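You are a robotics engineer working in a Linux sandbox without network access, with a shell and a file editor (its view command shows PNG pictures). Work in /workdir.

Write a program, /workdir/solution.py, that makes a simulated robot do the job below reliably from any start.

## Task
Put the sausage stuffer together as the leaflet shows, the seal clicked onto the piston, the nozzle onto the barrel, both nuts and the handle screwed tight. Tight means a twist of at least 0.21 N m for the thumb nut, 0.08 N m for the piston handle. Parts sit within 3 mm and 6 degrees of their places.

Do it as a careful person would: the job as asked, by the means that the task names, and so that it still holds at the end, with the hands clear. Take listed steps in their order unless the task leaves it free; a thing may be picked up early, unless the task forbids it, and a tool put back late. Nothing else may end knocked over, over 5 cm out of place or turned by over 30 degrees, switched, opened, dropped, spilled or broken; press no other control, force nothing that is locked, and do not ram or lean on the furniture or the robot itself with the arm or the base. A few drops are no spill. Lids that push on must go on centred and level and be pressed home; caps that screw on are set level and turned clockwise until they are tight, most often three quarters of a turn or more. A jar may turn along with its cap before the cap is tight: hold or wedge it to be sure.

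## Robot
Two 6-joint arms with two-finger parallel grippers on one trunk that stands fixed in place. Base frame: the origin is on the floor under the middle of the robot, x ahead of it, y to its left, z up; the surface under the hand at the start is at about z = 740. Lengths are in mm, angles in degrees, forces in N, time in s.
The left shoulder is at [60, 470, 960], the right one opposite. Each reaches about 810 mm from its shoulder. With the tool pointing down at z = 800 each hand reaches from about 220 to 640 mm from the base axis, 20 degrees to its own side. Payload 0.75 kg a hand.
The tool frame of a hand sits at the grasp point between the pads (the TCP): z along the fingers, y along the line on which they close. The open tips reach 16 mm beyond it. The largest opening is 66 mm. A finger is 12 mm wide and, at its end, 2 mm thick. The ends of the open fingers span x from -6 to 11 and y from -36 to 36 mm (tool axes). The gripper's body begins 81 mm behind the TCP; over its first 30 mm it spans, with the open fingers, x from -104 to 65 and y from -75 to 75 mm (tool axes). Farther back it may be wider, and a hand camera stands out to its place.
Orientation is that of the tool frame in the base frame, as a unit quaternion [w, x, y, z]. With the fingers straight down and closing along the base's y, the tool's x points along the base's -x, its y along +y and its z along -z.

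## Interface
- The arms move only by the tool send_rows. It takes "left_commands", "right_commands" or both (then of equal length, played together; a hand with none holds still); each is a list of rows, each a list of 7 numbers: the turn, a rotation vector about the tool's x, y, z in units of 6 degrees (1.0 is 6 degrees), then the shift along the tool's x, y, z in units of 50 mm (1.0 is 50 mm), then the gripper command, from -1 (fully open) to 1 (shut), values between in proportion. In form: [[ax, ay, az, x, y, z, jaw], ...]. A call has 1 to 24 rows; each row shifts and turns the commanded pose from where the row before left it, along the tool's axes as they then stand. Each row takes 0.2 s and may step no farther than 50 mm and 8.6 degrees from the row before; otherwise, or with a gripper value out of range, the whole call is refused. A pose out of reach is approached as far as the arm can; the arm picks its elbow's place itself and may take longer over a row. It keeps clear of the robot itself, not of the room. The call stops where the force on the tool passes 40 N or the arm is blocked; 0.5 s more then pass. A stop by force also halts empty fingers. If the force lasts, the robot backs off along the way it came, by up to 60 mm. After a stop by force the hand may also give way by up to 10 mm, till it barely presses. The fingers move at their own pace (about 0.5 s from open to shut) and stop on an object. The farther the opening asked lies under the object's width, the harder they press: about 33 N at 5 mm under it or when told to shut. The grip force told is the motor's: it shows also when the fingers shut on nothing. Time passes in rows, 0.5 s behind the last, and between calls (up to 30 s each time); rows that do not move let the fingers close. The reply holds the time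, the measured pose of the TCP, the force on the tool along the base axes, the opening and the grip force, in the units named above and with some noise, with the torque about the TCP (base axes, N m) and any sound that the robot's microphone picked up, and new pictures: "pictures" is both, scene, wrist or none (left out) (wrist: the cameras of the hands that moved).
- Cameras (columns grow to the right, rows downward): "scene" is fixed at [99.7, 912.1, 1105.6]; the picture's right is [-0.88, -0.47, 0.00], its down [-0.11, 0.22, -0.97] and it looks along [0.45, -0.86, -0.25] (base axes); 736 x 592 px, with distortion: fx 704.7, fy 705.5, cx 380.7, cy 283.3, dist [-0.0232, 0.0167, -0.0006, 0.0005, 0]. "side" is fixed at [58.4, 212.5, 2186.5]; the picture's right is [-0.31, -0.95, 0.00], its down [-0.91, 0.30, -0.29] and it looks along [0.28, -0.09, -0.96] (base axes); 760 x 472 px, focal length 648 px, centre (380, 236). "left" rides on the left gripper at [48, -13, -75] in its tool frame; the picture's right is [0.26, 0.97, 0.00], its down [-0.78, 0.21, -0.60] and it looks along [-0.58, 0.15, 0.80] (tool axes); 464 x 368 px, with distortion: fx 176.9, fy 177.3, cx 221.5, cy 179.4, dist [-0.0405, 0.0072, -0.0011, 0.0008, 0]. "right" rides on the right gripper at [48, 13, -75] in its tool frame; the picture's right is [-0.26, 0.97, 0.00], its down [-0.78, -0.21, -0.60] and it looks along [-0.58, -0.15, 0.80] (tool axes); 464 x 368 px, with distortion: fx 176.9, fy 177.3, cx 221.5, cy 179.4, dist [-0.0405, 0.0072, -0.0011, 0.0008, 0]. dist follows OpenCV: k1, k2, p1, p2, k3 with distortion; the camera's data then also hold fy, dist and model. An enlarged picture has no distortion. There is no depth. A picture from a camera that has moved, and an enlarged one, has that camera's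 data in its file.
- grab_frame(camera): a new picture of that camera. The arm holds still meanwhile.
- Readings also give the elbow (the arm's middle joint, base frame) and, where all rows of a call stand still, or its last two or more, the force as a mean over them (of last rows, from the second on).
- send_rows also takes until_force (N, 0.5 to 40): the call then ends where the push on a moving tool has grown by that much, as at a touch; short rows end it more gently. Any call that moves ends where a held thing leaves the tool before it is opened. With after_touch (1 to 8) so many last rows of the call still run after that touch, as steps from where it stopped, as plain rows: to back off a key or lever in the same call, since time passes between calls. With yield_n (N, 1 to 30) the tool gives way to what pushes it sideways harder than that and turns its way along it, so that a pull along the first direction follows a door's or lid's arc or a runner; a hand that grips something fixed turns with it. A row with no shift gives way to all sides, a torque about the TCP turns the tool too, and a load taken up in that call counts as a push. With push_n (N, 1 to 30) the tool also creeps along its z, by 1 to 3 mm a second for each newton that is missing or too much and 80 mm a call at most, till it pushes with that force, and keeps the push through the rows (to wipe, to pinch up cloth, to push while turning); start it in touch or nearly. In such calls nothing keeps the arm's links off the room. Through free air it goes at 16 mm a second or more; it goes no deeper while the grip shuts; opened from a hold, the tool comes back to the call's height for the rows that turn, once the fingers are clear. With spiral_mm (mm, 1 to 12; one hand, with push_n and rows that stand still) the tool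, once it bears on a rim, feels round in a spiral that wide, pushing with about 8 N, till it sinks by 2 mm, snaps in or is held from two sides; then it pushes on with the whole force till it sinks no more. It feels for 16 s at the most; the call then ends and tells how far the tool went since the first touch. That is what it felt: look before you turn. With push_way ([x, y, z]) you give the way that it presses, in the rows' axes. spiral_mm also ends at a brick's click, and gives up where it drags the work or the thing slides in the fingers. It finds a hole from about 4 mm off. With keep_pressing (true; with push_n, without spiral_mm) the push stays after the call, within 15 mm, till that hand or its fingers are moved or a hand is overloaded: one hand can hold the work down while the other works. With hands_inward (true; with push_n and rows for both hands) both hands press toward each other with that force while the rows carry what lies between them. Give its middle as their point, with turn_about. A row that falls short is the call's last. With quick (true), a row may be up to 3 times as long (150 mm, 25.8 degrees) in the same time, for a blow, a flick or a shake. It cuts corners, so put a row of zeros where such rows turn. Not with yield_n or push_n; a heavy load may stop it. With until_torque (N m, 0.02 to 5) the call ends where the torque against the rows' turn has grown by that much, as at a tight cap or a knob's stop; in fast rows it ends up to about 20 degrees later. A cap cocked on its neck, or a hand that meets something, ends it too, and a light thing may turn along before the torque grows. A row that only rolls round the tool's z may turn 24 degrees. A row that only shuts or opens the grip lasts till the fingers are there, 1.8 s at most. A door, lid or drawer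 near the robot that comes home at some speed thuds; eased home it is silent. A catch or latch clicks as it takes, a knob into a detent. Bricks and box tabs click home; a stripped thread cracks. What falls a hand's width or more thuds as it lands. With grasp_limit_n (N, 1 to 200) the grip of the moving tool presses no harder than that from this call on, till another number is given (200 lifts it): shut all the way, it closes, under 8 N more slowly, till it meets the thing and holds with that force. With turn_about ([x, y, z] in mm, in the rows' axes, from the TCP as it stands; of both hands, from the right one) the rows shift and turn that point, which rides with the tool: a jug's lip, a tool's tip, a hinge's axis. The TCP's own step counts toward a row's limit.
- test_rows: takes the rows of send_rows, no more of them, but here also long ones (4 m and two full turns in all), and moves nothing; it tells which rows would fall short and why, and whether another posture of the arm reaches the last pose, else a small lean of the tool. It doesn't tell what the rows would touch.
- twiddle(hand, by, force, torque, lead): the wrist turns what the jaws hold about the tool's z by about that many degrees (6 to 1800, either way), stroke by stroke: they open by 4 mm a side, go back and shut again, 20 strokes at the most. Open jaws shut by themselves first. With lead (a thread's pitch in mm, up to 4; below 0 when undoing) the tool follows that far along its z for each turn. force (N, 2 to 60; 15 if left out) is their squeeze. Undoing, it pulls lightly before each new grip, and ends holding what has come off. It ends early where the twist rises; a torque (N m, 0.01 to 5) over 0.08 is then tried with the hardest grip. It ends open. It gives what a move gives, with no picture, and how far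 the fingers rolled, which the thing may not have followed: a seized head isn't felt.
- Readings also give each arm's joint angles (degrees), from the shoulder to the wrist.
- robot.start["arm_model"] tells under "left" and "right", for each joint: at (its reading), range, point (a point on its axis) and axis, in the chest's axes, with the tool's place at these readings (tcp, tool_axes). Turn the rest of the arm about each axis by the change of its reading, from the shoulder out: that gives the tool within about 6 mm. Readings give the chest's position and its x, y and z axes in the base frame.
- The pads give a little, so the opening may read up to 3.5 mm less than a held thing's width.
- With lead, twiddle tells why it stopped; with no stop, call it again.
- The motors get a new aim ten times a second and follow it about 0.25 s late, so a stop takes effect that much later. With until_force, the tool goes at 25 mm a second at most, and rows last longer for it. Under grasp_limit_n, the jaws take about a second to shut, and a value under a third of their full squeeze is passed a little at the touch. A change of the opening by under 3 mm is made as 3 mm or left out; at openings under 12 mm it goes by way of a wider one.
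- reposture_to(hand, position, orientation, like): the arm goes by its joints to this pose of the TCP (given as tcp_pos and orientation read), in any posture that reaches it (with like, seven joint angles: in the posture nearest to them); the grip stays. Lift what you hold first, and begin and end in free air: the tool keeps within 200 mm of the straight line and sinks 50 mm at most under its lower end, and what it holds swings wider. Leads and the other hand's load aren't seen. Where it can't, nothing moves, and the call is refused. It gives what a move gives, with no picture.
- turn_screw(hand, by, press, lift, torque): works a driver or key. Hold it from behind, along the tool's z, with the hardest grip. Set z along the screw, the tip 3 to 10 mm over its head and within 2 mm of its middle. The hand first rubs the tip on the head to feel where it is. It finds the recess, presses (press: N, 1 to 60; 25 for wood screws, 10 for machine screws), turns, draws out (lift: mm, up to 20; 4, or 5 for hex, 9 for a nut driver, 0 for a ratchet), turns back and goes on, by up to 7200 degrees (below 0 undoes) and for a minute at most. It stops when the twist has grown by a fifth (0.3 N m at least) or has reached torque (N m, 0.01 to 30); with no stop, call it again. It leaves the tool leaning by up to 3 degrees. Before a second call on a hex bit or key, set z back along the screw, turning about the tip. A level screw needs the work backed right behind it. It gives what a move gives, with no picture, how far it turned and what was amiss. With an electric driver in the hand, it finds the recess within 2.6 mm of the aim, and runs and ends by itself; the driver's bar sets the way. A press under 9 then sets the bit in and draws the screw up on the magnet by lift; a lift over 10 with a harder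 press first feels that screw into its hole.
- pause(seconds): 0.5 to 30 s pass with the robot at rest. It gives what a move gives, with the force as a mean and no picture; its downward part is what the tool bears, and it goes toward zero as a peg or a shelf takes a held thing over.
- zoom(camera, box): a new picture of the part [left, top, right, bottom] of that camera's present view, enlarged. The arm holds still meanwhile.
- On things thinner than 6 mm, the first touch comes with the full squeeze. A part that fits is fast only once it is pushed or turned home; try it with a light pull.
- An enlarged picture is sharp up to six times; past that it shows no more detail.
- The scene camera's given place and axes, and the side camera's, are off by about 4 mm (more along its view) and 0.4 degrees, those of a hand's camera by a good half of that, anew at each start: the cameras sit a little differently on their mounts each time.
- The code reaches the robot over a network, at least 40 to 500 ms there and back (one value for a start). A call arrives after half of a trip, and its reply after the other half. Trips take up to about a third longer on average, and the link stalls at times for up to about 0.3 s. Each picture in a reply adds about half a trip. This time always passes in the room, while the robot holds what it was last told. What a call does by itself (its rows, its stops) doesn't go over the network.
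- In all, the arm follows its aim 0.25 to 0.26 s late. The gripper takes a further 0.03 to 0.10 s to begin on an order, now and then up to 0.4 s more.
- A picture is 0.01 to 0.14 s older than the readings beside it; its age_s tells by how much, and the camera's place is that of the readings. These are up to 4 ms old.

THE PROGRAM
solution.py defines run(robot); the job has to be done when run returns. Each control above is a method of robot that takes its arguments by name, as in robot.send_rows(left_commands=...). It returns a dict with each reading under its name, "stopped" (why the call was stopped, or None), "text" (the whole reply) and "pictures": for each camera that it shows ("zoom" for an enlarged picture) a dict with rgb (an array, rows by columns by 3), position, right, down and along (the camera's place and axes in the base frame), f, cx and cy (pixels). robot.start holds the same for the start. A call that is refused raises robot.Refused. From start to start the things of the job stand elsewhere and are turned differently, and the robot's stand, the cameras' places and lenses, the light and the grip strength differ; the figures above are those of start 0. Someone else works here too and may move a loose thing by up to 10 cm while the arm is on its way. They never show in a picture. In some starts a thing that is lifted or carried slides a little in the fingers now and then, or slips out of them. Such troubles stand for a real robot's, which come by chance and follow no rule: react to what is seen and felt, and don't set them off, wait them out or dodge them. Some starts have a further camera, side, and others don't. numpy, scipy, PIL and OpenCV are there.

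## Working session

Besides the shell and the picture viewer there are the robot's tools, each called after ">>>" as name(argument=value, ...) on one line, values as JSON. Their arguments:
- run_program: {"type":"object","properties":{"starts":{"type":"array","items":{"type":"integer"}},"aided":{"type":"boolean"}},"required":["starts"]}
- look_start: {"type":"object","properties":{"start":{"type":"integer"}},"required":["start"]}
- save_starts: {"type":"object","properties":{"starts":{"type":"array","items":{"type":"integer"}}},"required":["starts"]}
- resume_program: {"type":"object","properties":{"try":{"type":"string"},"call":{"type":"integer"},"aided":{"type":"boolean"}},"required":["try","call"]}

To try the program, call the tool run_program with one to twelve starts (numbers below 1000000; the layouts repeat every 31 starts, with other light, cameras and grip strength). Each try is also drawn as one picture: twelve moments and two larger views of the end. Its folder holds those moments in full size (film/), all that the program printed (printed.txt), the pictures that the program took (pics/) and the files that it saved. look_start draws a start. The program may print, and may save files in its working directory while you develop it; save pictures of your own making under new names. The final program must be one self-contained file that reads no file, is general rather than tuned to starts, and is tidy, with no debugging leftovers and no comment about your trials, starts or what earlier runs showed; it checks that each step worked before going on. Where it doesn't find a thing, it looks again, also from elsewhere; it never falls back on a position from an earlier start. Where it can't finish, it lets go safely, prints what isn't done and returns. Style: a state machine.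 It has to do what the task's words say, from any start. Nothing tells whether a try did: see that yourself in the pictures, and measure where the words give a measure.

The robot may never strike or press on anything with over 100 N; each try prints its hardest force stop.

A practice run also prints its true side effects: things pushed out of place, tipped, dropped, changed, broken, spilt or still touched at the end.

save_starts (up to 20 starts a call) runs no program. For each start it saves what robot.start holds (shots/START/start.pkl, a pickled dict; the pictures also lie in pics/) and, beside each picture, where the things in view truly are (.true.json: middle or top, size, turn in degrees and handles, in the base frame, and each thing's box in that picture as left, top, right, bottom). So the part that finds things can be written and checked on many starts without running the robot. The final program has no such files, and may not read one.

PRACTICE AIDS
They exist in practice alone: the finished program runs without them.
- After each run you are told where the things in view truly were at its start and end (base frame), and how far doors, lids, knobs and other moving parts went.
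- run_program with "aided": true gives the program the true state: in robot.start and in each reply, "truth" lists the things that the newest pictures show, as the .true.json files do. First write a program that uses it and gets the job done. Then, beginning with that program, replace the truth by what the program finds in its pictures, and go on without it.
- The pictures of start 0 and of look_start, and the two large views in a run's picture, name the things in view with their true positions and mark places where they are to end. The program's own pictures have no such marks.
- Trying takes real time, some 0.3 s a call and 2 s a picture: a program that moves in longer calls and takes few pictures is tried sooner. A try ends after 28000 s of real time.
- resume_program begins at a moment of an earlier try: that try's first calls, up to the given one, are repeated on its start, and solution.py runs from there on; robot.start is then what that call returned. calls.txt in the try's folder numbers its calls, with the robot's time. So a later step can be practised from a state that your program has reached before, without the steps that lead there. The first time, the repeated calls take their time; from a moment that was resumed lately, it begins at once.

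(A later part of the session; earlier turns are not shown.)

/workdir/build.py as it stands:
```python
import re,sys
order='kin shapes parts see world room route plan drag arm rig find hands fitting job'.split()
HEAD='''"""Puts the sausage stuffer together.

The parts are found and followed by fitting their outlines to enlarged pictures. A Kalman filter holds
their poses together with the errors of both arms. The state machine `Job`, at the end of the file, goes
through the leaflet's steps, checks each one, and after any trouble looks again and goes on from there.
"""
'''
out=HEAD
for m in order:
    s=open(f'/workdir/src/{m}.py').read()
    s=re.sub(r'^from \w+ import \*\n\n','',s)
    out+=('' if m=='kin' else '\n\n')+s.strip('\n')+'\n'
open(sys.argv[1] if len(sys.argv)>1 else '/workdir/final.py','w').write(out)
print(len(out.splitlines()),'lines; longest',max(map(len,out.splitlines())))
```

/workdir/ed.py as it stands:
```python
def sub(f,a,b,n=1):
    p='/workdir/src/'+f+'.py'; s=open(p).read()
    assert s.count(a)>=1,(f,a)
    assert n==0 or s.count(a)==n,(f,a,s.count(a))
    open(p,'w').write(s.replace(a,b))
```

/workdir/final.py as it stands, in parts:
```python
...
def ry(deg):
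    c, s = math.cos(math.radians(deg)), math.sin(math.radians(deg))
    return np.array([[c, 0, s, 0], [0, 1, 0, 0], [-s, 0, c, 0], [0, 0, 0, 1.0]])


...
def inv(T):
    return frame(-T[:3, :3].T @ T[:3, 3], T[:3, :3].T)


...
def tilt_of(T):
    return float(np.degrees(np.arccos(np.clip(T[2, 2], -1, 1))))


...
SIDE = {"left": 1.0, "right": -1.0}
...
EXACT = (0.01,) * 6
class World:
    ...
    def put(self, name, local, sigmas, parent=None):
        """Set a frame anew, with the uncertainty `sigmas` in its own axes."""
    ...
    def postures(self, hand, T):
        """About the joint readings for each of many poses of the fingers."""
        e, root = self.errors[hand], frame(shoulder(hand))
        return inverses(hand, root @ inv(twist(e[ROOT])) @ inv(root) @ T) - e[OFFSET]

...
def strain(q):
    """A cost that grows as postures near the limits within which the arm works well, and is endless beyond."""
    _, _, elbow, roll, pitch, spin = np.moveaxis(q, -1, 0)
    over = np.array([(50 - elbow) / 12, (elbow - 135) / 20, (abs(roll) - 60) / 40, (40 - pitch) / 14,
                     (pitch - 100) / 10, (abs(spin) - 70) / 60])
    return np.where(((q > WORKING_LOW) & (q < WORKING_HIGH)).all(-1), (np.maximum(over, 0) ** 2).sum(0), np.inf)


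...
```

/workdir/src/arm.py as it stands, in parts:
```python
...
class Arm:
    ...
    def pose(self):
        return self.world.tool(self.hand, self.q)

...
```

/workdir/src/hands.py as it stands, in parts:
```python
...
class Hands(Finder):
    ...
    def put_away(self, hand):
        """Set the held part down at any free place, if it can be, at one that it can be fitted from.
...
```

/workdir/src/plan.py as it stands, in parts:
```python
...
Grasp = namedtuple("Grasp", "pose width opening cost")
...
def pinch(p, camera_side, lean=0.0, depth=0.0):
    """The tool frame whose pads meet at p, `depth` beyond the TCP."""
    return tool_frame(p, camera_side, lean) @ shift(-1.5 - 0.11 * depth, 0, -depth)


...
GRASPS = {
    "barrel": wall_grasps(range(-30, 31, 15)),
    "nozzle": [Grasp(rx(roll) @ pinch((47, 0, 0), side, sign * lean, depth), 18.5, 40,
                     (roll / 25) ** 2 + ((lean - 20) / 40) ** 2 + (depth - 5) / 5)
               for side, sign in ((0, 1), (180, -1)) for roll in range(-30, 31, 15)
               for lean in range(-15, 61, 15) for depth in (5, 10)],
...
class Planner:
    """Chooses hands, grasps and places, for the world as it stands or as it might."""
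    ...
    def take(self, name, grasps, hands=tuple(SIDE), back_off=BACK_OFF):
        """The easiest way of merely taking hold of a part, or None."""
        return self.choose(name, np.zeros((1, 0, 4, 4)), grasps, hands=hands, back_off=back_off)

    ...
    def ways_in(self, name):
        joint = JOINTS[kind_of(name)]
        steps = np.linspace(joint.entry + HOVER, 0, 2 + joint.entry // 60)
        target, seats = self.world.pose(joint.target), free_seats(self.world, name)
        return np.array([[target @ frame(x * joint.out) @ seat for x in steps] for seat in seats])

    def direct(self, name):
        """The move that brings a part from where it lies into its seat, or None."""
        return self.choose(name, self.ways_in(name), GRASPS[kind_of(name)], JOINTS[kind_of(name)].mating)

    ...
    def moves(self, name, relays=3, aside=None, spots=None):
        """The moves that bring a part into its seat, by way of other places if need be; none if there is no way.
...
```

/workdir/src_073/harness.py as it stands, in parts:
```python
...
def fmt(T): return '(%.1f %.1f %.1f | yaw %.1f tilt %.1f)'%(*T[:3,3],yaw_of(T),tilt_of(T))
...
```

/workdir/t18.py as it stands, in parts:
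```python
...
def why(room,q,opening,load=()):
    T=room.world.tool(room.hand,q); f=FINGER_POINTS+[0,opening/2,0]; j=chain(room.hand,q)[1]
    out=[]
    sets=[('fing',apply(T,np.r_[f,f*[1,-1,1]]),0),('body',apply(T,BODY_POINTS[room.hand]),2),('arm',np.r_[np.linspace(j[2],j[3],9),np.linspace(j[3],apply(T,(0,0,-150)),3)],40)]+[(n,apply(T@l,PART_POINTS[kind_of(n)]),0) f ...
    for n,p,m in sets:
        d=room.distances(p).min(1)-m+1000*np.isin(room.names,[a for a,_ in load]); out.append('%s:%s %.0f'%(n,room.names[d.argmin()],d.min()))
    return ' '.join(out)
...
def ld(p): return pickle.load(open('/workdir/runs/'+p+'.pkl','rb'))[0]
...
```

```bash
cd /workdir && grep -n "STATE\|TROUBLE\|REACH\|PUT\|DRAG\|RECOVERED\|SEATED\|   at" runs/074_start3034/log.txt | tail -40 | cut -c1-220; ls runs/074_start3034/*.pkl
```

```text
2:STATE SURVEY clock 0 real 0
101:STATE BASE clock 74 real 102
102: REACH base right cost 0.9 lean 50 (414.1 -150.8 740.0 | yaw -121.8 tilt 0.2) to (310.2 -74.3 740.0 | yaw -105.9 tilt 0.0) call 48
109: DRAGGED (294.7 -76.0 739.6 | yaw -109.3 tilt 0.3) planned (310.2 -74.3 740.0 | yaw -105.9 tilt 0.0)
111:STATE BASE clock 121 real 177
113:STATE BARREL clock 121 real 199
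114: REACH barrel left cost 0.0 lean 0 (438.6 226.2 744.0 | yaw 178.9 tilt 0.2) to (294.6 -75.9 758.6 | yaw -109.3 tilt 0.3) call 67
145: SEATED barrel True [0.  0.6 0.2] (0.1 0.6 19.0 | yaw -0.2 tilt 0.1)
147:STATE NOZZLE clock 195 real 291
148: REACH nozzle right cost 3.6 lean 16 (345.9 91.0 761.0 | yaw 175.7 tilt 4.8) to (281.6 -128.5 781.1 | yaw -109.6 tilt 0.1) call 103
170: SEATED nozzle True [0.3 0.3 0.4] (55.3 -0.2 22.1 | yaw 0.3 tilt 0.3)
172:STATE SEAL clock 253 real 388
173: REACH seal right cost 3.1 lean 44 (396.9 -358.3 743.9 | yaw -5.4 tilt 0.2) to (427.8 -537.0 761.9 | yaw -0.6 tilt 1.3) call 148
206:STATE PISTON clock 359 real 573
207: REACH piston right cost 0.0 lean 1 (431.4 -532.3 746.2 | yaw 79.4 tilt 0.8) to (300.7 -75.8 762.5 | yaw -109.9 tilt 0.3) call 216
226: SEATED piston True [-0.3  1.7  1.2] (-0.2 1.7 3.7 | yaw 1.5 tilt 1.2)
228:STATE BRIDGE clock 406 real 660
229:TROUBLE BRIDGE OutOfReach("the bridge can't be brought to its place") call 251
230:   at run > go > fit_bridge > bring > fetch
232:STATE BASE clock 406 real 660
234:STATE BRIDGE clock 406 real 674
235:TROUBLE BRIDGE OutOfReach("the bridge can't be brought to its place") call 251
236:   at run > go > fit_bridge > bring > fetch
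238:STATE RECOVER clock 406 real 674
247: RECOVERED BRIDGE bridge(320.2 -446.8 744.0 | yaw 5.5 tilt 0.1)
249:STATE BRIDGE clock 442 real 714
250: REACH bridge right cost 1.7 lean 15 (320.2 -446.8 744.0 | yaw 5.5 tilt 0.1) to (298.8 -75.0 889.6 | yaw 70.7 tilt 0.3) call 266
280: SEATED bridge True [-1.2  0.7  1.1] (-0.1 -0.7 148.8 | yaw -179.4 tilt 0.8)
282:STATE NUT clock 508 real 831
runs/074_start3034/state_0.pkl
runs/074_start3034/state_103.pkl
runs/074_start3034/state_148.pkl
runs/074_start3034/state_216.pkl
runs/074_start3034/state_251.pkl
runs/074_start3034/state_266.pkl
runs/074_start3034/state_322.pkl
runs/074_start3034/state_48.pkl
runs/074_start3034/state_67.pkl
```

```bash
cd /workdir && cat > t80.py <<'EOF'
from t18 import *
for st in (251,266):
    j=ld('074_start3034/state_%d'%st); W=j.world; P=Planner(W)
    print(st,{n:fmt(W.pose(n)) for n in ('base','piston','bridge','barrel')}, W.dead_ends)
    t=time.time(); m=P.moves('bridge'); print([(x.hand,round(x.cost,1)) for x in m],time.time()-t)
    print('take',P.take('bridge',GRASPS['bridge']))
    for hand in SIDE:
        room=P.rooms[hand]
        for g in GRASPS['bridge'][:12]:
            for w in P.ways_in('bridge'):
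                T=w[-1]@g.pose; q=W.postures(hand,T)
                if np.isfinite(strain(q)): print(hand,'lean %.0f'%(180-tilt_of(T)),'%.1f'%strain(q),why(room,q,41))
EOF
python3 t80.py 2>&1 | cut -c1-400 | head -70
```

```text
251 {'base': '(300.4 -75.6 739.5 | yaw -110.0 tilt 0.4)', 'piston': '(302.4 -76.4 762.1 | yaw -108.7 tilt 1.6)', 'bridge': '(320.3 -449.3 741.9 | yaw 4.9 tilt 2.1)', 'barrel': '(300.7 -75.9 758.4 | yaw -110.3 tilt 0.4)'} []
[] 0.31223082542419434
take None
left lean 30 0.6 fing:piston 11 body:piston 43 arm:piston 81
left lean 15 1.0 fing:piston 11 body:piston 40 arm:piston 75
left lean 15 0.1 fing:piston 11 body:piston 41 arm:piston 74
left lean 30 0.0 fing:piston 11 body:base 36 arm:piston 80
left lean 45 0.1 fing:piston 11 body:base 23 arm:base 71
left lean 30 0.6 fing:piston 11 body:piston 43 arm:piston 81
left lean 15 1.0 fing:piston 11 body:piston 40 arm:piston 75
left lean 15 0.1 fing:piston 11 body:piston 41 arm:piston 74
left lean 30 0.0 fing:piston 11 body:base 36 arm:piston 80
left lean 45 0.1 fing:piston 11 body:base 23 arm:base 71
right lean 30 0.0 fing:piston 12 body:piston 45 arm:piston 82
right lean 30 0.0 fing:piston 12 body:piston 47 arm:piston 85
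right lean 15 0.1 fing:piston 12 body:piston 43 arm:piston 77
right lean 15 0.0 fing:piston 12 body:piston 43 arm:piston 78
right lean 0 0.2 fing:piston 12 body:piston 44 arm:piston 75
right lean 0 0.0 fing:piston 12 body:piston 42 arm:piston 75
right lean 15 0.4 fing:piston 12 body:piston 44 arm:piston 78
right lean 15 0.1 fing:piston 12 body:piston 44 arm:piston 77
right lean 30 0.6 fing:piston 12 body:base 38 arm:piston 84
right lean 30 0.4 fing:piston 12 body:base 38 arm:piston 82
right lean 45 0.8 fing:piston 12 body:base 25 arm:base 73
right lean 45 0.6 fing:piston 12 body:base 24 arm:base 73
right lean 30 0.0 fing:piston 12 body:piston 47 arm:piston 85
right lean 30 0.0 fing:piston 12 body:piston 45 arm:piston 82
right lean 15 0.0 fing:piston 12 body:piston 43 arm:piston 78
right lean 15 0.1 fing:piston 12 body:piston 43 arm:piston 77
right lean 0 0.0 fing:piston 12 body:piston 42 arm:piston 75
right lean 0 0.2 fing:piston 12 body:piston 44 arm:piston 75
right lean 15 0.1 fing:piston 12 body:piston 44 arm:piston 77
right lean 15 0.4 fing:piston 12 body:piston 44 arm:piston 78
right lean 30 0.4 fing:piston 12 body:base 38 arm:piston 82
right lean 30 0.6 fing:piston 12 body:base 38 arm:piston 84
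right lean 45 0.6 fing:piston 12 body:base 24 arm:base 73
right lean 45 0.8 fing:piston 12 body:base 25 arm:base 73
266 {'base': '(299.5 -75.2 739.6 | yaw -109.3 tilt 0.3)', 'piston': '(301.6 -75.9 762.2 | yaw -108.7 tilt 1.5)', 'bridge': '(320.2 -446.8 744.0 | yaw 5.5 tilt 0.1)', 'barrel': '(299.8 -75.4 758.5 | yaw -109.7 tilt 0.2)'} []
[('right', np.float64(1.4))] 0.00881052017211914
take Move(cost=np.float64(1.3941174282889688), hand='right', grasp=Grasp(pose=array([[ 0.  ,  1.  ,  0.  , -0.  ],
       [ 0.97, -0.  ,  0.26, -5.46],
       [ 0.26,  0.  , -0.97, 19.12],
       [ 0.  ,  0.  ,  0.  ,  1.  ]]), width=34, opening=56, cost=0.36), way=array([], shape=(0, 4, 4), dtype=float64))
left lean 30 0.5 fing:piston 11 body:piston 42 arm:piston 80
left lean 15 0.9 fing:piston 11 body:piston 38 arm:piston 73
left lean 15 0.1 fing:piston 11 body:piston 39 arm:piston 73
left lean 30 0.0 fing:piston 11 body:base 35 arm:piston 79
left lean 45 0.1 fing:piston 11 body:base 22 arm:base 69
left lean 30 0.5 fing:piston 11 body:piston 42 arm:piston 80
left lean 15 0.9 fing:piston 11 body:piston 38 arm:piston 73
left lean 15 0.1 fing:piston 11 body:piston 39 arm:piston 73
left lean 30 0.0 fing:piston 11 body:base 35 arm:piston 79
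left lean 45 0.1 fing:piston 11 body:base 22 arm:base 69
right lean 30 0.0 fing:piston 12 body:piston 45 arm:piston 82
right lean 30 0.0 fing:piston 11 body:piston 47 arm:piston 85
right lean 15 0.1 fing:piston 12 body:piston 43 arm:piston 77
right lean 15 0.0 fing:piston 12 body:piston 43 arm:piston 78
right lean 0 0.2 fing:piston 12 body:piston 43 arm:piston 75
right lean 0 0.0 fing:piston 12 body:piston 42 arm:piston 75
right lean 15 0.4 fing:piston 12 body:piston 44 arm:piston 78
right lean 15 0.1 fing:piston 12 body:piston 44 arm:piston 77
right lean 30 0.6 fing:piston 12 body:base 38 arm:piston 84
right lean 30 0.4 fing:piston 12 body:base 38 arm:piston 82
right lean 45 0.8 fing:piston 12 body:base 25 arm:base 73
right lean 45 0.6 fing:piston 12 body:base 24 arm:base 73
right lean 30 0.0 fing:piston 11 body:piston 47 arm:piston 85
right lean 30 0.0 fing:piston 12 body:piston 45 arm:piston 82
right lean 15 0.0 fing:piston 12 body:piston 43 arm:piston 78
right lean 15 0.1 fing:piston 12 body:piston 43 arm:piston 77
right lean 0 0.0 fing:piston 12 body:piston 42 arm:piston 75
```

```bash
cd /workdir && python3 - <<'EOF'
from ed import sub
sub('plan','''    "bridge": [Grasp(pinch((0, y, 7.7 + abs(lean) / 10), side, lean, 11), 34, 56, (lean / 25) ** 2 + abs(y) / 8)
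               for y in (0, 20, -20) for side in (90, -90) for lean in range(-30, 46, 15)],
''','''    "bridge": [Grasp(pinch((0, y, z + abs(lean) / 10), side, lean, 11), 34, 56, (lean / 25) ** 2 + abs(y) / 8 + cost)
               for y in (0, 20, -20) for z, cost in ((7.7, 0), (11, 3))
               for side in (90, -90) for lean in range(-30, 46, 15)],
''')
EOF
python3 t80.py 2>&1 | cut -c1-200 | grep -v "^left\|^right"
cat > t81.py <<'EOF'
from t18 import *
j=ld('074_start3034/state_266'); W=j.world
m=Planner(W).direct('bridge'); a=j.arms['right']
for slip in (0,30,50,65,-50,-70):
    W.put('bridge',ry(slip)@inv(m.grasp.pose),EXACT,'right'); a.holding='bridge'; W.openings['right']=33
    got=[]
    j.put_down=lambda hand,spot: got.append(spot)
    t=time.time()
    try: j.put_away('right'); print(slip,fmt(got[0]),'tool',fmt(got[0]@inv(W.locals['bridge'])),'%.1fs'%(time.time()-t))
    except NoWay as e: print(slip,e)
EOF
python3 t81.py
```

```text
251 {'base': '(300.4 -75.6 739.5 | yaw -110.0 tilt 0.4)', 'piston': '(302.4 -76.4 762.1 | yaw -108.7 tilt 1.6)', 'bridge': '(320.3 -449.3 741.9 | yaw 4.9 tilt 2.1)', 'barrel': '(300.7 -75.9 758.4 | ya
[('right', np.float64(5.4))] 0.038355112075805664
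take Move(cost=np.float64(5.353856397929378), hand='right', grasp=Grasp(pose=array([[ 0.  ,  1.  ,  0.  , -0.  ],
       [ 0.97, -0.  ,  0.26, -5.46],
       [ 0.26,  0.  , -0.97, 22.42],
       [ 0.  ,  0.  ,  0.  ,  1.  ]]), width=34, opening=56, cost=3.36), way=array([], shape=(0, 4, 4), dtype=float64))
266 {'base': '(299.5 -75.2 739.6 | yaw -109.3 tilt 0.3)', 'piston': '(301.6 -75.9 762.2 | yaw -108.7 tilt 1.5)', 'bridge': '(320.2 -446.8 744.0 | yaw 5.5 tilt 0.1)', 'barrel': '(299.8 -75.4 758.5 | ya
[('right', np.float64(1.4))] 0.010410785675048828
take Move(cost=np.float64(1.3941174282889688), hand='right', grasp=Grasp(pose=array([[ 0.  ,  1.  ,  0.  , -0.  ],
       [ 0.97, -0.  ,  0.26, -5.46],
       [ 0.26,  0.  , -0.97, 19.12],
       [ 0.  ,  0.  ,  0.  ,  1.  ]]), width=34, opening=56, cost=0.36), way=array([], shape=(0, 4, 4), dtype=float64))
0 (308.4 -498.7 744.0 | yaw 82.7 tilt 0.0) tool (313.9 -499.4 763.1 | yaw 172.7 tilt 165.0) 0.3s
30 (440.8 -470.3 744.0 | yaw 172.0 tilt 0.0) tool (441.6 -464.9 763.1 | yaw -98.0 tilt 165.0) 0.2s
50 (435.9 -466.9 744.0 | yaw 11.4 tilt 0.0) tool (437.0 -472.2 763.1 | yaw 101.4 tilt 145.0) 0.2s
65 (435.9 -466.9 744.0 | yaw 11.4 tilt 0.0) tool (437.0 -472.2 763.1 | yaw 101.4 tilt 130.0) 0.2s
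-50 (299.3 -519.0 768.1 | yaw 73.6 tilt 15.0) tool (299.7 -519.1 788.0 | yaw 163.6 tilt 130.0) 0.1s
-70 (304.3 -520.5 790.5 | yaw 73.6 tilt 30.0) tool (299.7 -519.1 809.8 | yaw 163.6 tilt 125.0) 0.1s
```

```bash
cd /workdir && python3 build.py final.py; python3 unused.py; python3 build.py solution.py && cp solution.py final_076.py && cp -r src src_076 && wc solution.py && awk 'length>120' solution.py | wc -l
```

```text
3149 lines; longest 120
unused []
twice []
long []
methods []
attrs set()
funcs ['run']
never set run state
3149 lines; longest 120
  3149  19164 156709 solution.py
0
```

>>> run_program(starts=[4001,4002,4003,4004,4005,4006,4007,4008,4009,4010,4011,4012])

```text
start 4001: the program ran to its end; ended at 1200 s after 778 calls; force stops 0; side effects: none; picture: runs/076_start4001/film.png
truly, at the start (base frame, mm): stuffer base middle [434.0, -30.0, 826.0], turned -78.0 degrees; stuffer barrel middle [403.0, 366.0, 799.0], turned -91.0 degrees; stuffer piston middle [404.0, -450.0, 836.0], turned -90.0 degrees; guide bridge middle [304.0, -389.0, 751.0], turned -90.0 degrees; sausage nozzle middle [278.0, 234.0, 764.0], turned -91.0 degrees; piston seal middle [386.0, -308.0, 750.0], turned -141.0 degrees; thumb nut middle [235.0, 353.0, 754.0], turned -106.0 degrees; thumb nut middle [245.0, -439.0, 754.0], turned -101.0 degrees; piston handle middle [299.0, -187.0, 755.0], turned -100.0 degrees; parts tray middle [338.0, 308.0, 752.0], turned -91.0 degrees; parts tray middle [319.0, -389.0, 745.0], turned -90.0 degrees; oregano shaker middle [595.0, -301.0, 786.0], turned -90.0 degrees; checked napkin middle [661.0, -99.0, 764.0], its own corners [[566.0, -113.0, 741.0], [617.0, -16.0, 740.0], [700.0, -29.0, 741.0], [688.0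, -230.0, 743.0]], 24% lying open; fennel shaker middle [595.0, -377.0, 786.0], turned -90.0 degrees; leaflet middle [702.0, 243.0, 873.0], turned -74.0 degrees
truly, at the end (base frame, mm): stuffer base middle [357.0, -16.0, 826.0], turned -126.0 degrees; stuffer barrel middle [344.0, -7.0, 814.0], turned -126.0 degrees; stuffer piston middle [358.0, -16.0, 855.0], turned -164.0 degrees; guide bridge middle [358.0, -16.0, 897.0], turned -126.0 degrees; sausage nozzle middle [273.0, 46.0, 781.0], turned -126.0 degrees; piston seal middle [358.0, -16.0, 777.0], turned 146.0 degrees; thumb nut middle [401.0, 45.0, 914.0], turned -49.0 degrees; thumb nut middle [313.0, -77.0, 914.0], turned 130.0 degrees; piston handle middle [358.0, -16.0, 953.0], turned 126.0 degrees; parts tray middle [319.0, -389.0, 745.0], turned -90.0 degrees; parts tray middle [338.0, 308.0, 752.0], turned -91.0 degrees; parmesan shaker middle [595.0, -453.0, 786.0], turned -90.0 degrees; fennel shaker middle [595.0, -377.0, 786.0], turned -90.0 degrees; chili shaker middle [595.0, -529.0, 786.0], turned -90.0 degrees; oregano shaker middle [595.0, -301.0, 786.0], turned -90.0 degrees; parts tray middle [595.0, -415.0, 745.0], turned -90.0 degrees
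SURVEY
BASE
BASE
BASE
BASE
BARREL
NOZZLE
SEAL
PISTON
BRIDGE
NUT
NUT
trouble: the second nut slipped out of the right hand
RECOVER
NUT
HANDLE
CHECK
the stuffer is together

start 4002: the program ran to its end; ended at 1355 s after 733 calls; force stops 0; side effects: none; picture: runs/076_start4002/film.png
truly, at the start (base frame, mm): stuffer base middle [501.0, -191.0, 826.0], turned -80.0 degrees; stuffer barrel middle [538.0, 195.0, 799.0], turned -94.0 degrees; stuffer piston middle [508.0, -588.0, 836.0], turned -94.0 degrees; guide bridge middle [368.0, -551.0, 751.0], turned -5.0 degrees; sausage nozzle middle [407.0, 70.0, 764.0], turned -94.0 degrees; piston seal middle [516.0, -468.0, 750.0], turned -94.0 degrees; thumb nut middle [358.0, 250.0, 754.0], turned -75.0 degrees; thumb nut middle [348.0, -338.0, 750.0], turned -131.0 degrees; piston handle middle [321.0, -440.0, 759.0], turned 79.0 degrees; parts tray middle [427.0, -522.0, 745.0], turned -94.0 degrees; parts tray middle [471.0, 140.0, 752.0], turned -94.0 degrees; oregano shaker middle [695.0, -451.0, 786.0], turned -90.0 degrees; fennel shaker middle [695.0, -527.0, 786.0], turned -90.0 degrees
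truly, at the end (base frame, mm): stuffer base middle [499.0, -191.0, 826.0], turned -80.0 degrees; stuffer barrel middle [482.0, -194.0, 814.0], turned -81.0 degrees; stuffer piston middle [499.0, -192.0, 855.0], turned -48.0 degrees; guide bridge middle [499.0, -191.0, 897.0], turned 100.0 degrees; sausage nozzle middle [395.0, -209.0, 781.0], turned -81.0 degrees; piston seal middle [499.0, -192.0, 777.0], turned 111.0 degrees; thumb nut middle [513.0, -265.0, 914.0], turned 35.0 degrees; thumb nut middle [486.0, -117.0, 914.0], turned -59.0 degrees; piston handle middle [499.0, -192.0, 953.0], turned 101.0 degrees; parts tray middle [427.0, -522.0, 745.0], turned -94.0 degrees
SURVEY
BASE
BARREL
NOZZLE
SEAL
PISTON
BRIDGE
NUT
NUT
HANDLE
CHECK
the stuffer is together

start 4003: the program ran to its end; ended at 1327 s after 815 calls; force stops 0; side effects: none; picture: runs/076_start4003/film.png
truly, at the start (base frame, mm): stuffer base middle [515.0, 10.0, 826.0], turned -90.0 degrees; stuffer barrel middle [505.0, 384.0, 799.0], turned -98.0 degrees; stuffer piston middle [495.0, -401.0, 836.0], turned -90.0 degrees; guide bridge middle [338.0, -357.0, 751.0], turned -105.0 degrees; sausage nozzle middle [366.0, 267.0, 764.0], turned -98.0 degrees; piston seal middle [527.0, -264.0, 750.0], turned -91.0 degrees; thumb nut middle [340.0, 322.0, 754.0], turned 103.0 degrees; thumb nut middle [510.0, -197.0, 754.0], turned 172.0 degrees; piston handle middle [293.0, -130.0, 755.0], turned 118.0 degrees; parts tray middle [441.0, -322.0, 745.0], turned -91.0 degrees; parts tray middle [434.0, 333.0, 752.0], turned -98.0 degrees; oregano shaker middle [695.0, -251.0, 786.0], turned -90.0 degrees
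truly, at the end (base frame, mm): stuffer base middle [389.0, -45.0, 826.0], turned 128.0 degrees; stuffer barrel middle [403.0, -35.0, 814.0], turned 127.0 degrees; stuffer piston middle [389.0, -46.0, 855.0], turned 40.0 degrees; guide bridge middle [389.0, -45.0, 897.0], turned 128.0 degrees; sausage nozzle middle [474.0, 18.0, 781.0], turned 127.0 degrees; piston seal middle [389.0, -46.0, 777.0], turned 179.0 degrees; thumb nut middle [343.0, 13.0, 914.0], turned -117.0 degrees; thumb nut middle [436.0, -104.0, 914.0], turned -33.0 degrees; piston handle middle [389.0, -46.0, 953.0], turned -125.0 degrees; parts tray middle [434.0, 334.0, 752.0], turned -98.0 degrees; parts tray middle [441.0, -321.0, 745.0], turned -91.0 degrees
SURVEY
BASE
BASE
BASE
BASE
BASE
BARREL
NOZZLE
SEAL
PISTON
BRIDGE
NUT
NUT
HANDLE
CHECK
the stuffer is together

start 4004: the program ran to its end; ended at 1163 s after 759 calls; force stops 0; side effects: none; picture: runs/076_start4004/film.png
truly, at the start (base frame, mm): stuffer base middle [507.0, -9.0, 826.0], turned -75.0 degrees; stuffer barrel middle [499.0, 391.0, 799.0], turned -88.0 degrees; stuffer piston middle [529.0, -420.0, 836.0], turned -153.0 degrees; guide bridge middle [433.0, -312.0, 751.0], turned -95.0 degrees; sausage nozzle middle [383.0, 252.0, 764.0], turned -88.0 degrees; piston seal middle [523.0, -294.0, 750.0], turned -117.0 degrees; thumb nut middle [513.0, 277.0, 754.0], turned 97.0 degrees; thumb nut middle [374.0, -348.0, 754.0], turned -82.0 degrees; piston handle middle [308.0, -297.0, 759.0], turned -114.0 degrees; parts tray middle [448.0, -314.0, 745.0], turned -95.0 degrees; parts tray middle [438.0, 329.0, 752.0], turned -88.0 degrees
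truly, at the end (base frame, mm): stuffer base middle [397.0, -55.0, 826.0], turned -64.0 degrees; stuffer barrel middle [381.0, -62.0, 814.0], turned -65.0 degrees; stuffer piston middle [397.0, -56.0, 855.0], turned -101.0 degrees; guide bridge middle [397.0, -56.0, 897.0], turned -64.0 degrees; sausage nozzle middle [301.0, -99.0, 781.0], turned -66.0 degrees; piston seal middle [397.0, -56.0, 777.0], turned -66.0 degrees; thumb nut middle [364.0, 12.0, 914.0], turned -128.0 degrees; thumb nut middle [430.0, -123.0, 914.0], turned 107.0 degrees; piston handle middle [397.0, -56.0, 953.0], turned 9.0 degrees; parts tray middle [438.0, 329.0, 752.0], turned -88.0 degrees; parts tray middle [449.0, -314.0, 745.0], turned -95.0 degrees
SURVEY
BASE
BASE
BASE
BASE
BARREL
NOZZLE
SEAL
PISTON
BRIDGE
NUT
NUT
HANDLE
CHECK
the stuffer is together

start 4005: the program ran to its end; ended at 1270 s after 826 calls; force stops 0; side effects: none; picture: runs/076_start4005/film.png
truly, at the start (base frame, mm): stuffer base middle [414.0, -97.0, 826.0], turned -170.0 degrees; stuffer barrel middle [397.0, 238.0, 799.0], turned -96.0 degrees; stuffer piston middle [402.0, -499.0, 836.0], turned 40.0 degrees; guide bridge middle [323.0, -436.0, 751.0], turned -97.0 degrees; sausage nozzle middle [263.0, 117.0, 764.0], turned -96.0 degrees; piston seal middle [420.0, -351.0, 750.0], turned -115.0 degrees; thumb nut middle [253.0, 199.0, 754.0], turned 5.0 degrees; thumb nut middle [246.0, -473.0, 754.0], turned -139.0 degrees; piston handle middle [238.0, -337.0, 759.0], turned -92.0 degrees; parts tray middle [328.0, 185.0, 752.0], turned -96.0 degrees; parts tray middle [338.0, -438.0, 745.0], turned -97.0 degrees; leaflet middle [681.0, 129.0, 873.0], turned -87.0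 degrees; oregano shaker middle [595.0, -401.0, 786.0], turned -90.0 degrees; fennel shaker middle [595.0, -477.0, 786.0], turned -90.0 degrees; parmesan shaker middle [595.0, -553.0, 786.0], turned -90.0 degrees; parts tray middle [595.0, -515.0, 745.0], turned -90.0 degrees
truly, at the end (base frame, mm): stuffer base middle [339.0, -56.0, 826.0], turned 160.0 degrees; stuffer barrel middle [345.0, -40.0, 814.0], turned 159.0 degrees; stuffer piston middle [339.0, -57.0, 855.0], turned -179.0 degrees; guide bridge middle [339.0, -56.0, 897.0], turned 160.0 degrees; sausage nozzle middle [377.0, 42.0, 781.0], turned 159.0 degrees; piston seal middle [339.0, -57.0, 777.0], turned -179.0 degrees; thumb nut middle [269.0, -30.0, 914.0], turned 58.0 degrees; thumb nut middle [410.0, -81.0, 914.0], turned -26.0 degrees; piston handle middle [339.0, -57.0, 953.0], turned 92.0 degrees; parts tray middle [338.0, -438.0, 745.0], turned -97.0 degrees; oregano shaker middle [595.0, -401.0, 786.0], turned -90.0 degrees; fennel shaker middle [595.0, -477.0, 786.0], turned -90.0 degrees; parts tray middle [328.0, 186.0, 752.0], turned -96.0 degrees; parmesan shaker middle [595.0, -553.0, 786.0], turned -90.0 degrees; parts tray middle [595.0, -515.0, 745.0], turned -90.0 degrees
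SURVEY
BASE
BASE
BARREL
NOZZLE
SEAL
PISTON
BRIDGE
NUT
NUT
trouble: the second nut is not where it was
RECOVER
NUT
trouble: the fingers did not close on the second nut
RECOVER
NUT
trouble: the fingers did not close on the second nut
RECOVER
NUT
HANDLE
CHECK
the stuffer is together

start 4006: the program ran to its end; ended at 1252 s after 761 calls; force stops 0; side effects: none; picture: runs/076_start4006/film.png
truly, at the start (base frame, mm): stuffer base middle [440.0, -4.0, 826.0], turned 69.0 degrees; stuffer barrel middle [514.0, 374.0, 799.0], turned -92.0 degrees; stuffer piston middle [512.0, -375.0, 836.0], turned -90.0 degrees; guide bridge middle [412.0, -315.0, 751.0], turned -90.0 degrees; sausage nozzle middle [388.0, 243.0, 764.0], turned -92.0 degrees; piston seal middle [511.0, -255.0, 750.0], turned -90.0 degrees; thumb nut middle [332.0, 405.0, 754.0], turned 178.0 degrees; thumb nut middle [327.0, -430.0, 754.0], turned -138.0 degrees; piston handle middle [316.0, -198.0, 759.0], turned -65.0 degrees; parts tray middle [427.0, -315.0, 745.0], turned -90.0 degrees; parts tray middle [449.0, 316.0, 752.0], turned -92.0 degrees; oregano shaker middle [695.0, -251.0, 786.0], turned -90.0 degrees
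truly, at the end (base frame, mm): stuffer base middle [383.0, -32.0, 826.0], turned 104.0 degrees; stuffer barrel middle [400.0, -29.0, 814.0], turned 103.0 degrees; stuffer piston middle [383.0, -33.0, 855.0], turned -34.0 degrees; guide bridge middle [384.0, -33.0, 897.0], turned -76.0 degrees; sausage nozzle middle [486.0, -9.0, 781.0], turned 103.0 degrees; piston seal middle [383.0, -33.0, 777.0], turned -72.0 degrees; thumb nut middle [365.0, 40.0, 914.0], turned -62.0 degrees; thumb nut middle [401.0, -105.0, 914.0], turned 100.0 degrees; piston handle middle [383.0, -33.0, 953.0], turned 36.0 degrees; parts tray middle [427.0, -315.0, 745.0], turned -90.0 degrees; parts tray middle [448.0, 317.0, 752.0], turned -92.0 degrees
SURVEY
BASE
BASE
BASE
BARREL
NOZZLE
SEAL
PISTON
BRIDGE
NUT
NUT
HANDLE
CHECK
the stuffer is together

start 4007: the program ran to its end; ended at 1087 s after 752 calls; force stops 0; side effects: none; picture: runs/076_start4007/film.png
truly, at the start (base frame, mm): stuffer base middle [524.0, -51.0, 826.0], turned -113.0 degrees; stuffer barrel middle [532.0, 359.0, 799.0], turned -89.0 degrees; stuffer piston middle [311.0, -457.0, 836.0], turned 140.0 degrees; guide bridge middle [435.0, -393.0, 751.0], turned -104.0 degrees; sausage nozzle middle [413.0, 222.0, 764.0], turned -89.0 degrees; piston seal middle [537.0, -337.0, 750.0], turned 177.0 degrees; thumb nut middle [555.0, 285.0, 754.0], turned 92.0 degrees; thumb nut middle [318.0, -326.0, 754.0], turned 57.0 degrees; piston handle middle [413.0, -289.0, 759.0], turned -109.0 degrees; parts tray middle [449.0, -397.0, 745.0], turned -104.0 degrees; parts tray middle [470.0, 298.0, 752.0], turned -89.0 degrees; oregano shaker middle [695.0, -301.0, 786.0], turned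 -90.0 degrees; fennel shaker middle [695.0, -377.0, 786.0], turned -90.0 degrees; parmesan shaker middle [695.0, -453.0, 786.0], turned -90.0 degrees; parts tray middle [695.0, -415.0, 745.0], turned -90.0 degrees; chili shaker middle [695.0, -529.0, 786.0], turned -90.0 degrees
truly, at the end (base frame, mm): stuffer base middle [403.0, -52.0, 826.0], turned -68.0 degrees; stuffer barrel middle [388.0, -59.0, 814.0], turned -70.0 degrees; stuffer piston middle [403.0, -53.0, 855.0], turned -89.0 degrees; guide bridge middle [404.0, -53.0, 897.0], turned -68.0 degrees; sausage nozzle middle [305.0, -89.0, 781.0], turned -70.0 degrees; piston seal middle [403.0, -53.0, 777.0], turned -57.0 degrees; thumb nut middle [376.0, 17.0, 914.0], turned -113.0 degrees; thumb nut middle [431.0, -122.0, 914.0], turned 165.0 degrees; piston handle middle [403.0, -53.0, 953.0], turned 61.0 degrees; parts tray middle [449.0, -397.0, 745.0], turned -104.0 degrees; parts tray middle [469.0, 298.0, 752.0], turned -89.0 degrees
SURVEY
BASE
BASE
BASE
BASE
BARREL
NOZZLE
SEAL
PISTON
BRIDGE
NUT
NUT
trouble: the second nut is not where it was
RECOVER
NUT
HANDLE
CHECK
the stuffer is together

start 4008: the program ran to its end; ended at 1224 s after 729 calls; force stops 0; side effects: none; picture: runs/076_start4008/film.png
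truly, at the start (base frame, mm): stuffer base middle [447.0, 64.0, 826.0], turned -50.0 degrees; stuffer barrel middle [472.0, 423.0, 799.0], turned -95.0 degrees; stuffer piston middle [472.0, -312.0, 836.0], turned 84.0 degrees; guide bridge middle [381.0, -281.0, 751.0], turned -78.0 degrees; sausage nozzle middle [338.0, 300.0, 764.0], turned -95.0 degrees; piston seal middle [475.0, -207.0, 750.0], turned -89.0 degrees; thumb nut middle [532.0, 301.0, 754.0], turned 144.0 degrees; thumb nut middle [272.0, -374.0, 754.0], turned -125.0 degrees; piston handle middle [260.0, -213.0, 759.0], turned -74.0 degrees; parts tray middle [403.0, 369.0, 752.0], turned -95.0 degrees; parts tray middle [391.0, -268.0, 745.0], turned -89.0 degrees
truly, at the end (base frame, mm): stuffer base middle [350.0, -8.0, 826.0], turned -134.0 degrees; stuffer barrel middle [338.0, 4.0, 814.0], turned -135.0 degrees; stuffer piston middle [350.0, -9.0, 855.0], turned 45.0 degrees; guide bridge middle [350.0, -9.0, 897.0], turned -134.0 degrees; sausage nozzle middle [276.0, 67.0, 780.0], turned -135.0 degrees; piston seal middle [350.0, -9.0, 777.0], turned -154.0 degrees; thumb nut middle [402.0, 46.0, 914.0], turned -54.0 degrees; thumb nut middle [298.0, -62.0, 914.0], turned 1.0 degrees; piston handle middle [350.0, -9.0, 953.0], turned -105.0 degrees; parts tray middle [403.0, 369.0, 752.0], turned -95.0 degrees; parts tray middle [391.0, -268.0, 745.0], turned -89.0 degrees; chili shaker middle [645.0, -429.0, 786.0], turned -90.0 degrees; parmesan shaker middle [645.0, -353.0, 786.0], turned -90.0 degrees
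SURVEY
BASE
BASE
BASE
BASE
BARREL
NOZZLE
SEAL
PISTON
BRIDGE
NUT
NUT
HANDLE
CHECK
the stuffer is together

start 4009: the program ran to its end; ended at 1104 s after 764 calls; force stops 0; side effects: none; picture: runs/076_start4009/film.png
truly, at the start (base frame, mm): stuffer base middle [379.0, 87.0, 826.0], turned 14.0 degrees; stuffer barrel middle [491.0, 458.0, 799.0], turned -91.0 degrees; stuffer piston middle [431.0, -382.0, 836.0], turned -14.0 degrees; guide bridge middle [358.0, -300.0, 751.0], turned -94.0 degrees; sausage nozzle middle [367.0, 325.0, 764.0], turned -91.0 degrees; piston seal middle [460.0, -210.0, 750.0], turned -91.0 degrees; thumb nut middle [379.0, 479.0, 754.0], turned 149.0 degrees; thumb nut middle [293.0, -321.0, 754.0], turned 131.0 degrees; piston handle middle [268.0, -190.0, 759.0], turned -145.0 degrees; parts tray middle [426.0, 399.0, 752.0], turned -91.0 degrees; leaflet middle [771.0, 327.0, 873.0], turned -86.0 degrees; parts tray middle [373.0, -301.0, 745.0], turned -94.0 degrees
truly, at the end (base frame, mm): stuffer base middle [288.0, 11.0, 826.0], turned 83.0 degrees; stuffer barrel middle [304.0, 9.0, 814.0], turned 82.0 degrees; stuffer piston middle [288.0, 11.0, 855.0], turned -50.0 degrees; guide bridge middle [288.0, 11.0, 897.0], turned -97.0 degrees; sausage nozzle middle [392.0, -3.0, 781.0], turned 83.0 degrees; piston seal middle [288.0, 11.0, 777.0], turned 25.0 degrees; thumb nut middle [298.0, 86.0, 914.0], turned -123.0 degrees; thumb nut middle [279.0, -63.0, 914.0], turned -121.0 degrees; piston handle middle [288.0, 11.0, 953.0], turned -100.0 degrees; parts tray middle [373.0, -301.0, 745.0], turned -94.0 degrees; parts tray middle [427.0, 400.0, 752.0], turned -91.0 degrees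; chili shaker middle [645.0, -429.0, 786.0], turned -90.0 degrees; parmesan shaker middle [645.0, -353.0, 786.0], turned -90.0 degrees
SURVEY
BASE
BASE
BASE
BASE
BARREL
NOZZLE
SEAL
PISTON
BRIDGE
NUT
NUT
HANDLE
CHECK
the stuffer is together

start 4010: the program ran to its end; ended at 1130 s after 721 calls; force stops 0; side effects: none; picture: runs/076_start4010/film.png
truly, at the start (base frame, mm): stuffer base middle [391.0, 51.0, 826.0], turned 139.0 degrees; stuffer barrel middle [453.0, 466.0, 799.0], turned -87.0 degrees; stuffer piston middle [474.0, -361.0, 836.0], turned -87.0 degrees; guide bridge middle [375.0, -270.0, 751.0], turned 86.0 degrees; sausage nozzle middle [339.0, 326.0, 764.0], turned -87.0 degrees; piston seal middle [467.0, -241.0, 750.0], turned -87.0 degrees; thumb nut middle [270.0, 406.0, 754.0], turned 91.0 degrees; thumb nut middle [302.0, -346.0, 754.0], turned 26.0 degrees; piston handle middle [243.0, -308.0, 759.0], turned -90.0 degrees; parts tray middle [393.0, 403.0, 752.0], turned -87.0 degrees; parts tray middle [386.0, -306.0, 745.0], turned -87.0 degrees; leaflet middle [690.0, 407.0, 873.0], turned -95.0 degrees
truly, at the end (base frame, mm): stuffer base middle [336.0, -23.0, 826.0], turned 133.0 degrees; stuffer barrel middle [348.0, -12.0, 814.0], turned 132.0 degrees; stuffer piston middle [336.0, -24.0, 855.0], turned 72.0 degrees; guide bridge middle [336.0, -23.0, 897.0], turned 133.0 degrees; sausage nozzle middle [414.0, 47.0, 781.0], turned 131.0 degrees; piston seal middle [336.0, -24.0, 777.0], turned 76.0 degrees; thumb nut middle [285.0, 32.0, 914.0], turned 109.0 degrees; thumb nut middle [386.0, -78.0, 914.0], turned 167.0 degrees; piston handle middle [336.0, -24.0, 953.0], turned 142.0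 degrees; parts tray middle [393.0, 404.0, 752.0], turned -87.0 degrees; parts tray middle [386.0, -306.0, 745.0], turned -87.0 degrees; chili shaker middle [645.0, -429.0, 786.0], turned -90.0 degrees; parmesan shaker middle [645.0, -353.0, 786.0], turned -90.0 degrees
SURVEY
BASE
BASE
BASE
BARREL
NOZZLE
SEAL
PISTON
BRIDGE
NUT
NUT
HANDLE
CHECK
the stuffer is together

start 4011: the program ran to its end; ended at 748 s after 356 calls; force stops 0; side effects: none; picture: runs/076_start4011/film.png
truly, at the start (base frame, mm): stuffer base middle [420.0, 57.0, 826.0], turned 170.0 degrees; stuffer barrel middle [461.0, 447.0, 799.0], turned -99.0 degrees; stuffer piston middle [462.0, -317.0, 836.0], turned -176.0 degrees; guide bridge middle [384.0, -274.0, 751.0], turned -90.0 degrees; sausage nozzle middle [320.0, 332.0, 764.0], turned -99.0 degrees; piston seal middle [469.0, -196.0, 750.0], turned 65.0 degrees; thumb nut middle [254.0, 475.0, 754.0], turned 8.0 degrees; thumb nut middle [326.0, -182.0, 754.0], turned -1.0 degrees; piston handle middle [284.0, -267.0, 759.0], turned 93.0 degrees; parts tray middle [399.0, -274.0, 745.0], turned -90.0 degrees; parts tray middle [389.0, 398.0, 752.0], turned -99.0 degrees; oregano shaker middle [645.0, -201.0, 786.0], turned -90.0 degrees; fennel shaker middle [645.0, -277.0, 786.0], turned -90.0 degrees; leaflet middle [721.0, 356.0, 873.0], turned -86.0 degrees; checked napkin middle [711.0, 1.0, 764.0], its own corners [[616.0, -13.0, 741.0], [667.0, 84.0, 740.0], [750.0, 71.0, 741.0], [738.0, -130.0, 743.0]], 24% lying open
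truly, at the end (base frame, mm): stuffer base middle [342.0, -39.0, 826.0], turned -174.0 degrees; stuffer barrel middle [340.0, -23.0, 814.0], turned -174.0 degrees; stuffer piston middle [342.0, -40.0, 855.0], turned -114.0 degrees; guide bridge middle [342.0, -39.0, 897.0], turned -174.0 degrees; sausage nozzle middle [331.0, 65.0, 781.0], turned -174.0 degrees; piston seal middle [342.0, -40.0, 777.0], turned 90.0 degrees; thumb nut middle [254.0, 475.0, 754.0], turned 8.0 degrees; thumb nut middle [326.0, -182.0, 754.0], turned -1.0 degrees; piston handle middle [284.0, -267.0, 759.0], turned 93.0 degrees; parts tray middle [389.0, 398.0, 752.0], turned -99.0 degrees; parts tray middle [399.0, -274.0, 745.0], turned -90.0 degrees; chili shaker middle [645.0, -429.0, 786.0], turned -90.0 degrees; parmesan shaker middle [645.0, -353.0, 786.0], turned -90.0 degrees
SURVEY
BASE
BASE
BASE
BARREL
NOZZLE
SEAL
PISTON
BRIDGE
NUT
trouble: the first nut can't be brought to its place
BASE
NUT
trouble: the first nut can't be brought to its place
RECOVER
NUT
trouble: the first nut can't be brought to its place
BASE
NUT
trouble: the first nut can't be brought to its place
RECOVER
NUT
trouble: the first nut can't be brought to its place
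BASE
NUT
trouble: the first nut can't be brought to its place
RECOVER
NUT
trouble: the first nut can't be brought to its place
GIVE UP
not done: first nut, second nut, handle

start 4012: the program ran to its end; ended at 1020 s after 693 calls; force stops 0; side effects: none; picture: runs/076_start4012/film.png
truly, at the start (base frame, mm): stuffer base middle [459.0, -98.0, 826.0], turned -92.0 degrees; stuffer barrel middle [510.0, 293.0, 799.0], turned -81.0 degrees; stuffer piston middle [518.0, -435.0, 836.0], turned -116.0 degrees; guide bridge middle [430.0, -412.0, 751.0], turned -90.0 degrees; sausage nozzle middle [410.0, 141.0, 764.0], turned -81.0 degrees; piston seal middle [518.0, -323.0, 750.0], turned 131.0 degrees; thumb nut middle [392.0, 251.0, 754.0], turned -64.0 degrees; thumb nut middle [300.0, -527.0, 754.0], turned -155.0 degrees; piston handle middle [309.0, -251.0, 755.0], turned -35.0 degrees; parts tray middle [445.0, -412.0, 745.0], turned -90.0 degrees; parts tray middle [456.0, 224.0, 752.0], turned -81.0 degrees
truly, at the end (base frame, mm): stuffer base middle [405.0, -56.0, 826.0], turned -62.0 degrees; stuffer barrel middle [390.0, -64.0, 814.0], turned -63.0 degrees; stuffer piston middle [405.0, -57.0, 855.0], turned -63.0 degrees; guide bridge middle [404.0, -56.0, 897.0], turned -61.0 degrees; sausage nozzle middle [311.0, -104.0, 781.0], turned -63.0 degrees; piston seal middle [405.0, -57.0, 777.0], turned -178.0 degrees; thumb nut middle [369.0, 10.0, 914.0], turned 53.0 degrees; thumb nut middle [440.0, -122.0, 914.0], turned 56.0 degrees; piston handle middle [405.0, -57.0, 953.0], turned -152.0 degrees; parts tray middle [445.0, -412.0, 745.0], turned -90.0 degrees; parts tray middle [456.0, 226.0, 752.0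], turned -82.0 degrees
SURVEY
BASE
BASE
BARREL
NOZZLE
SEAL
PISTON
BRIDGE
NUT
NUT
HANDLE
CHECK
the stuffer is together
```

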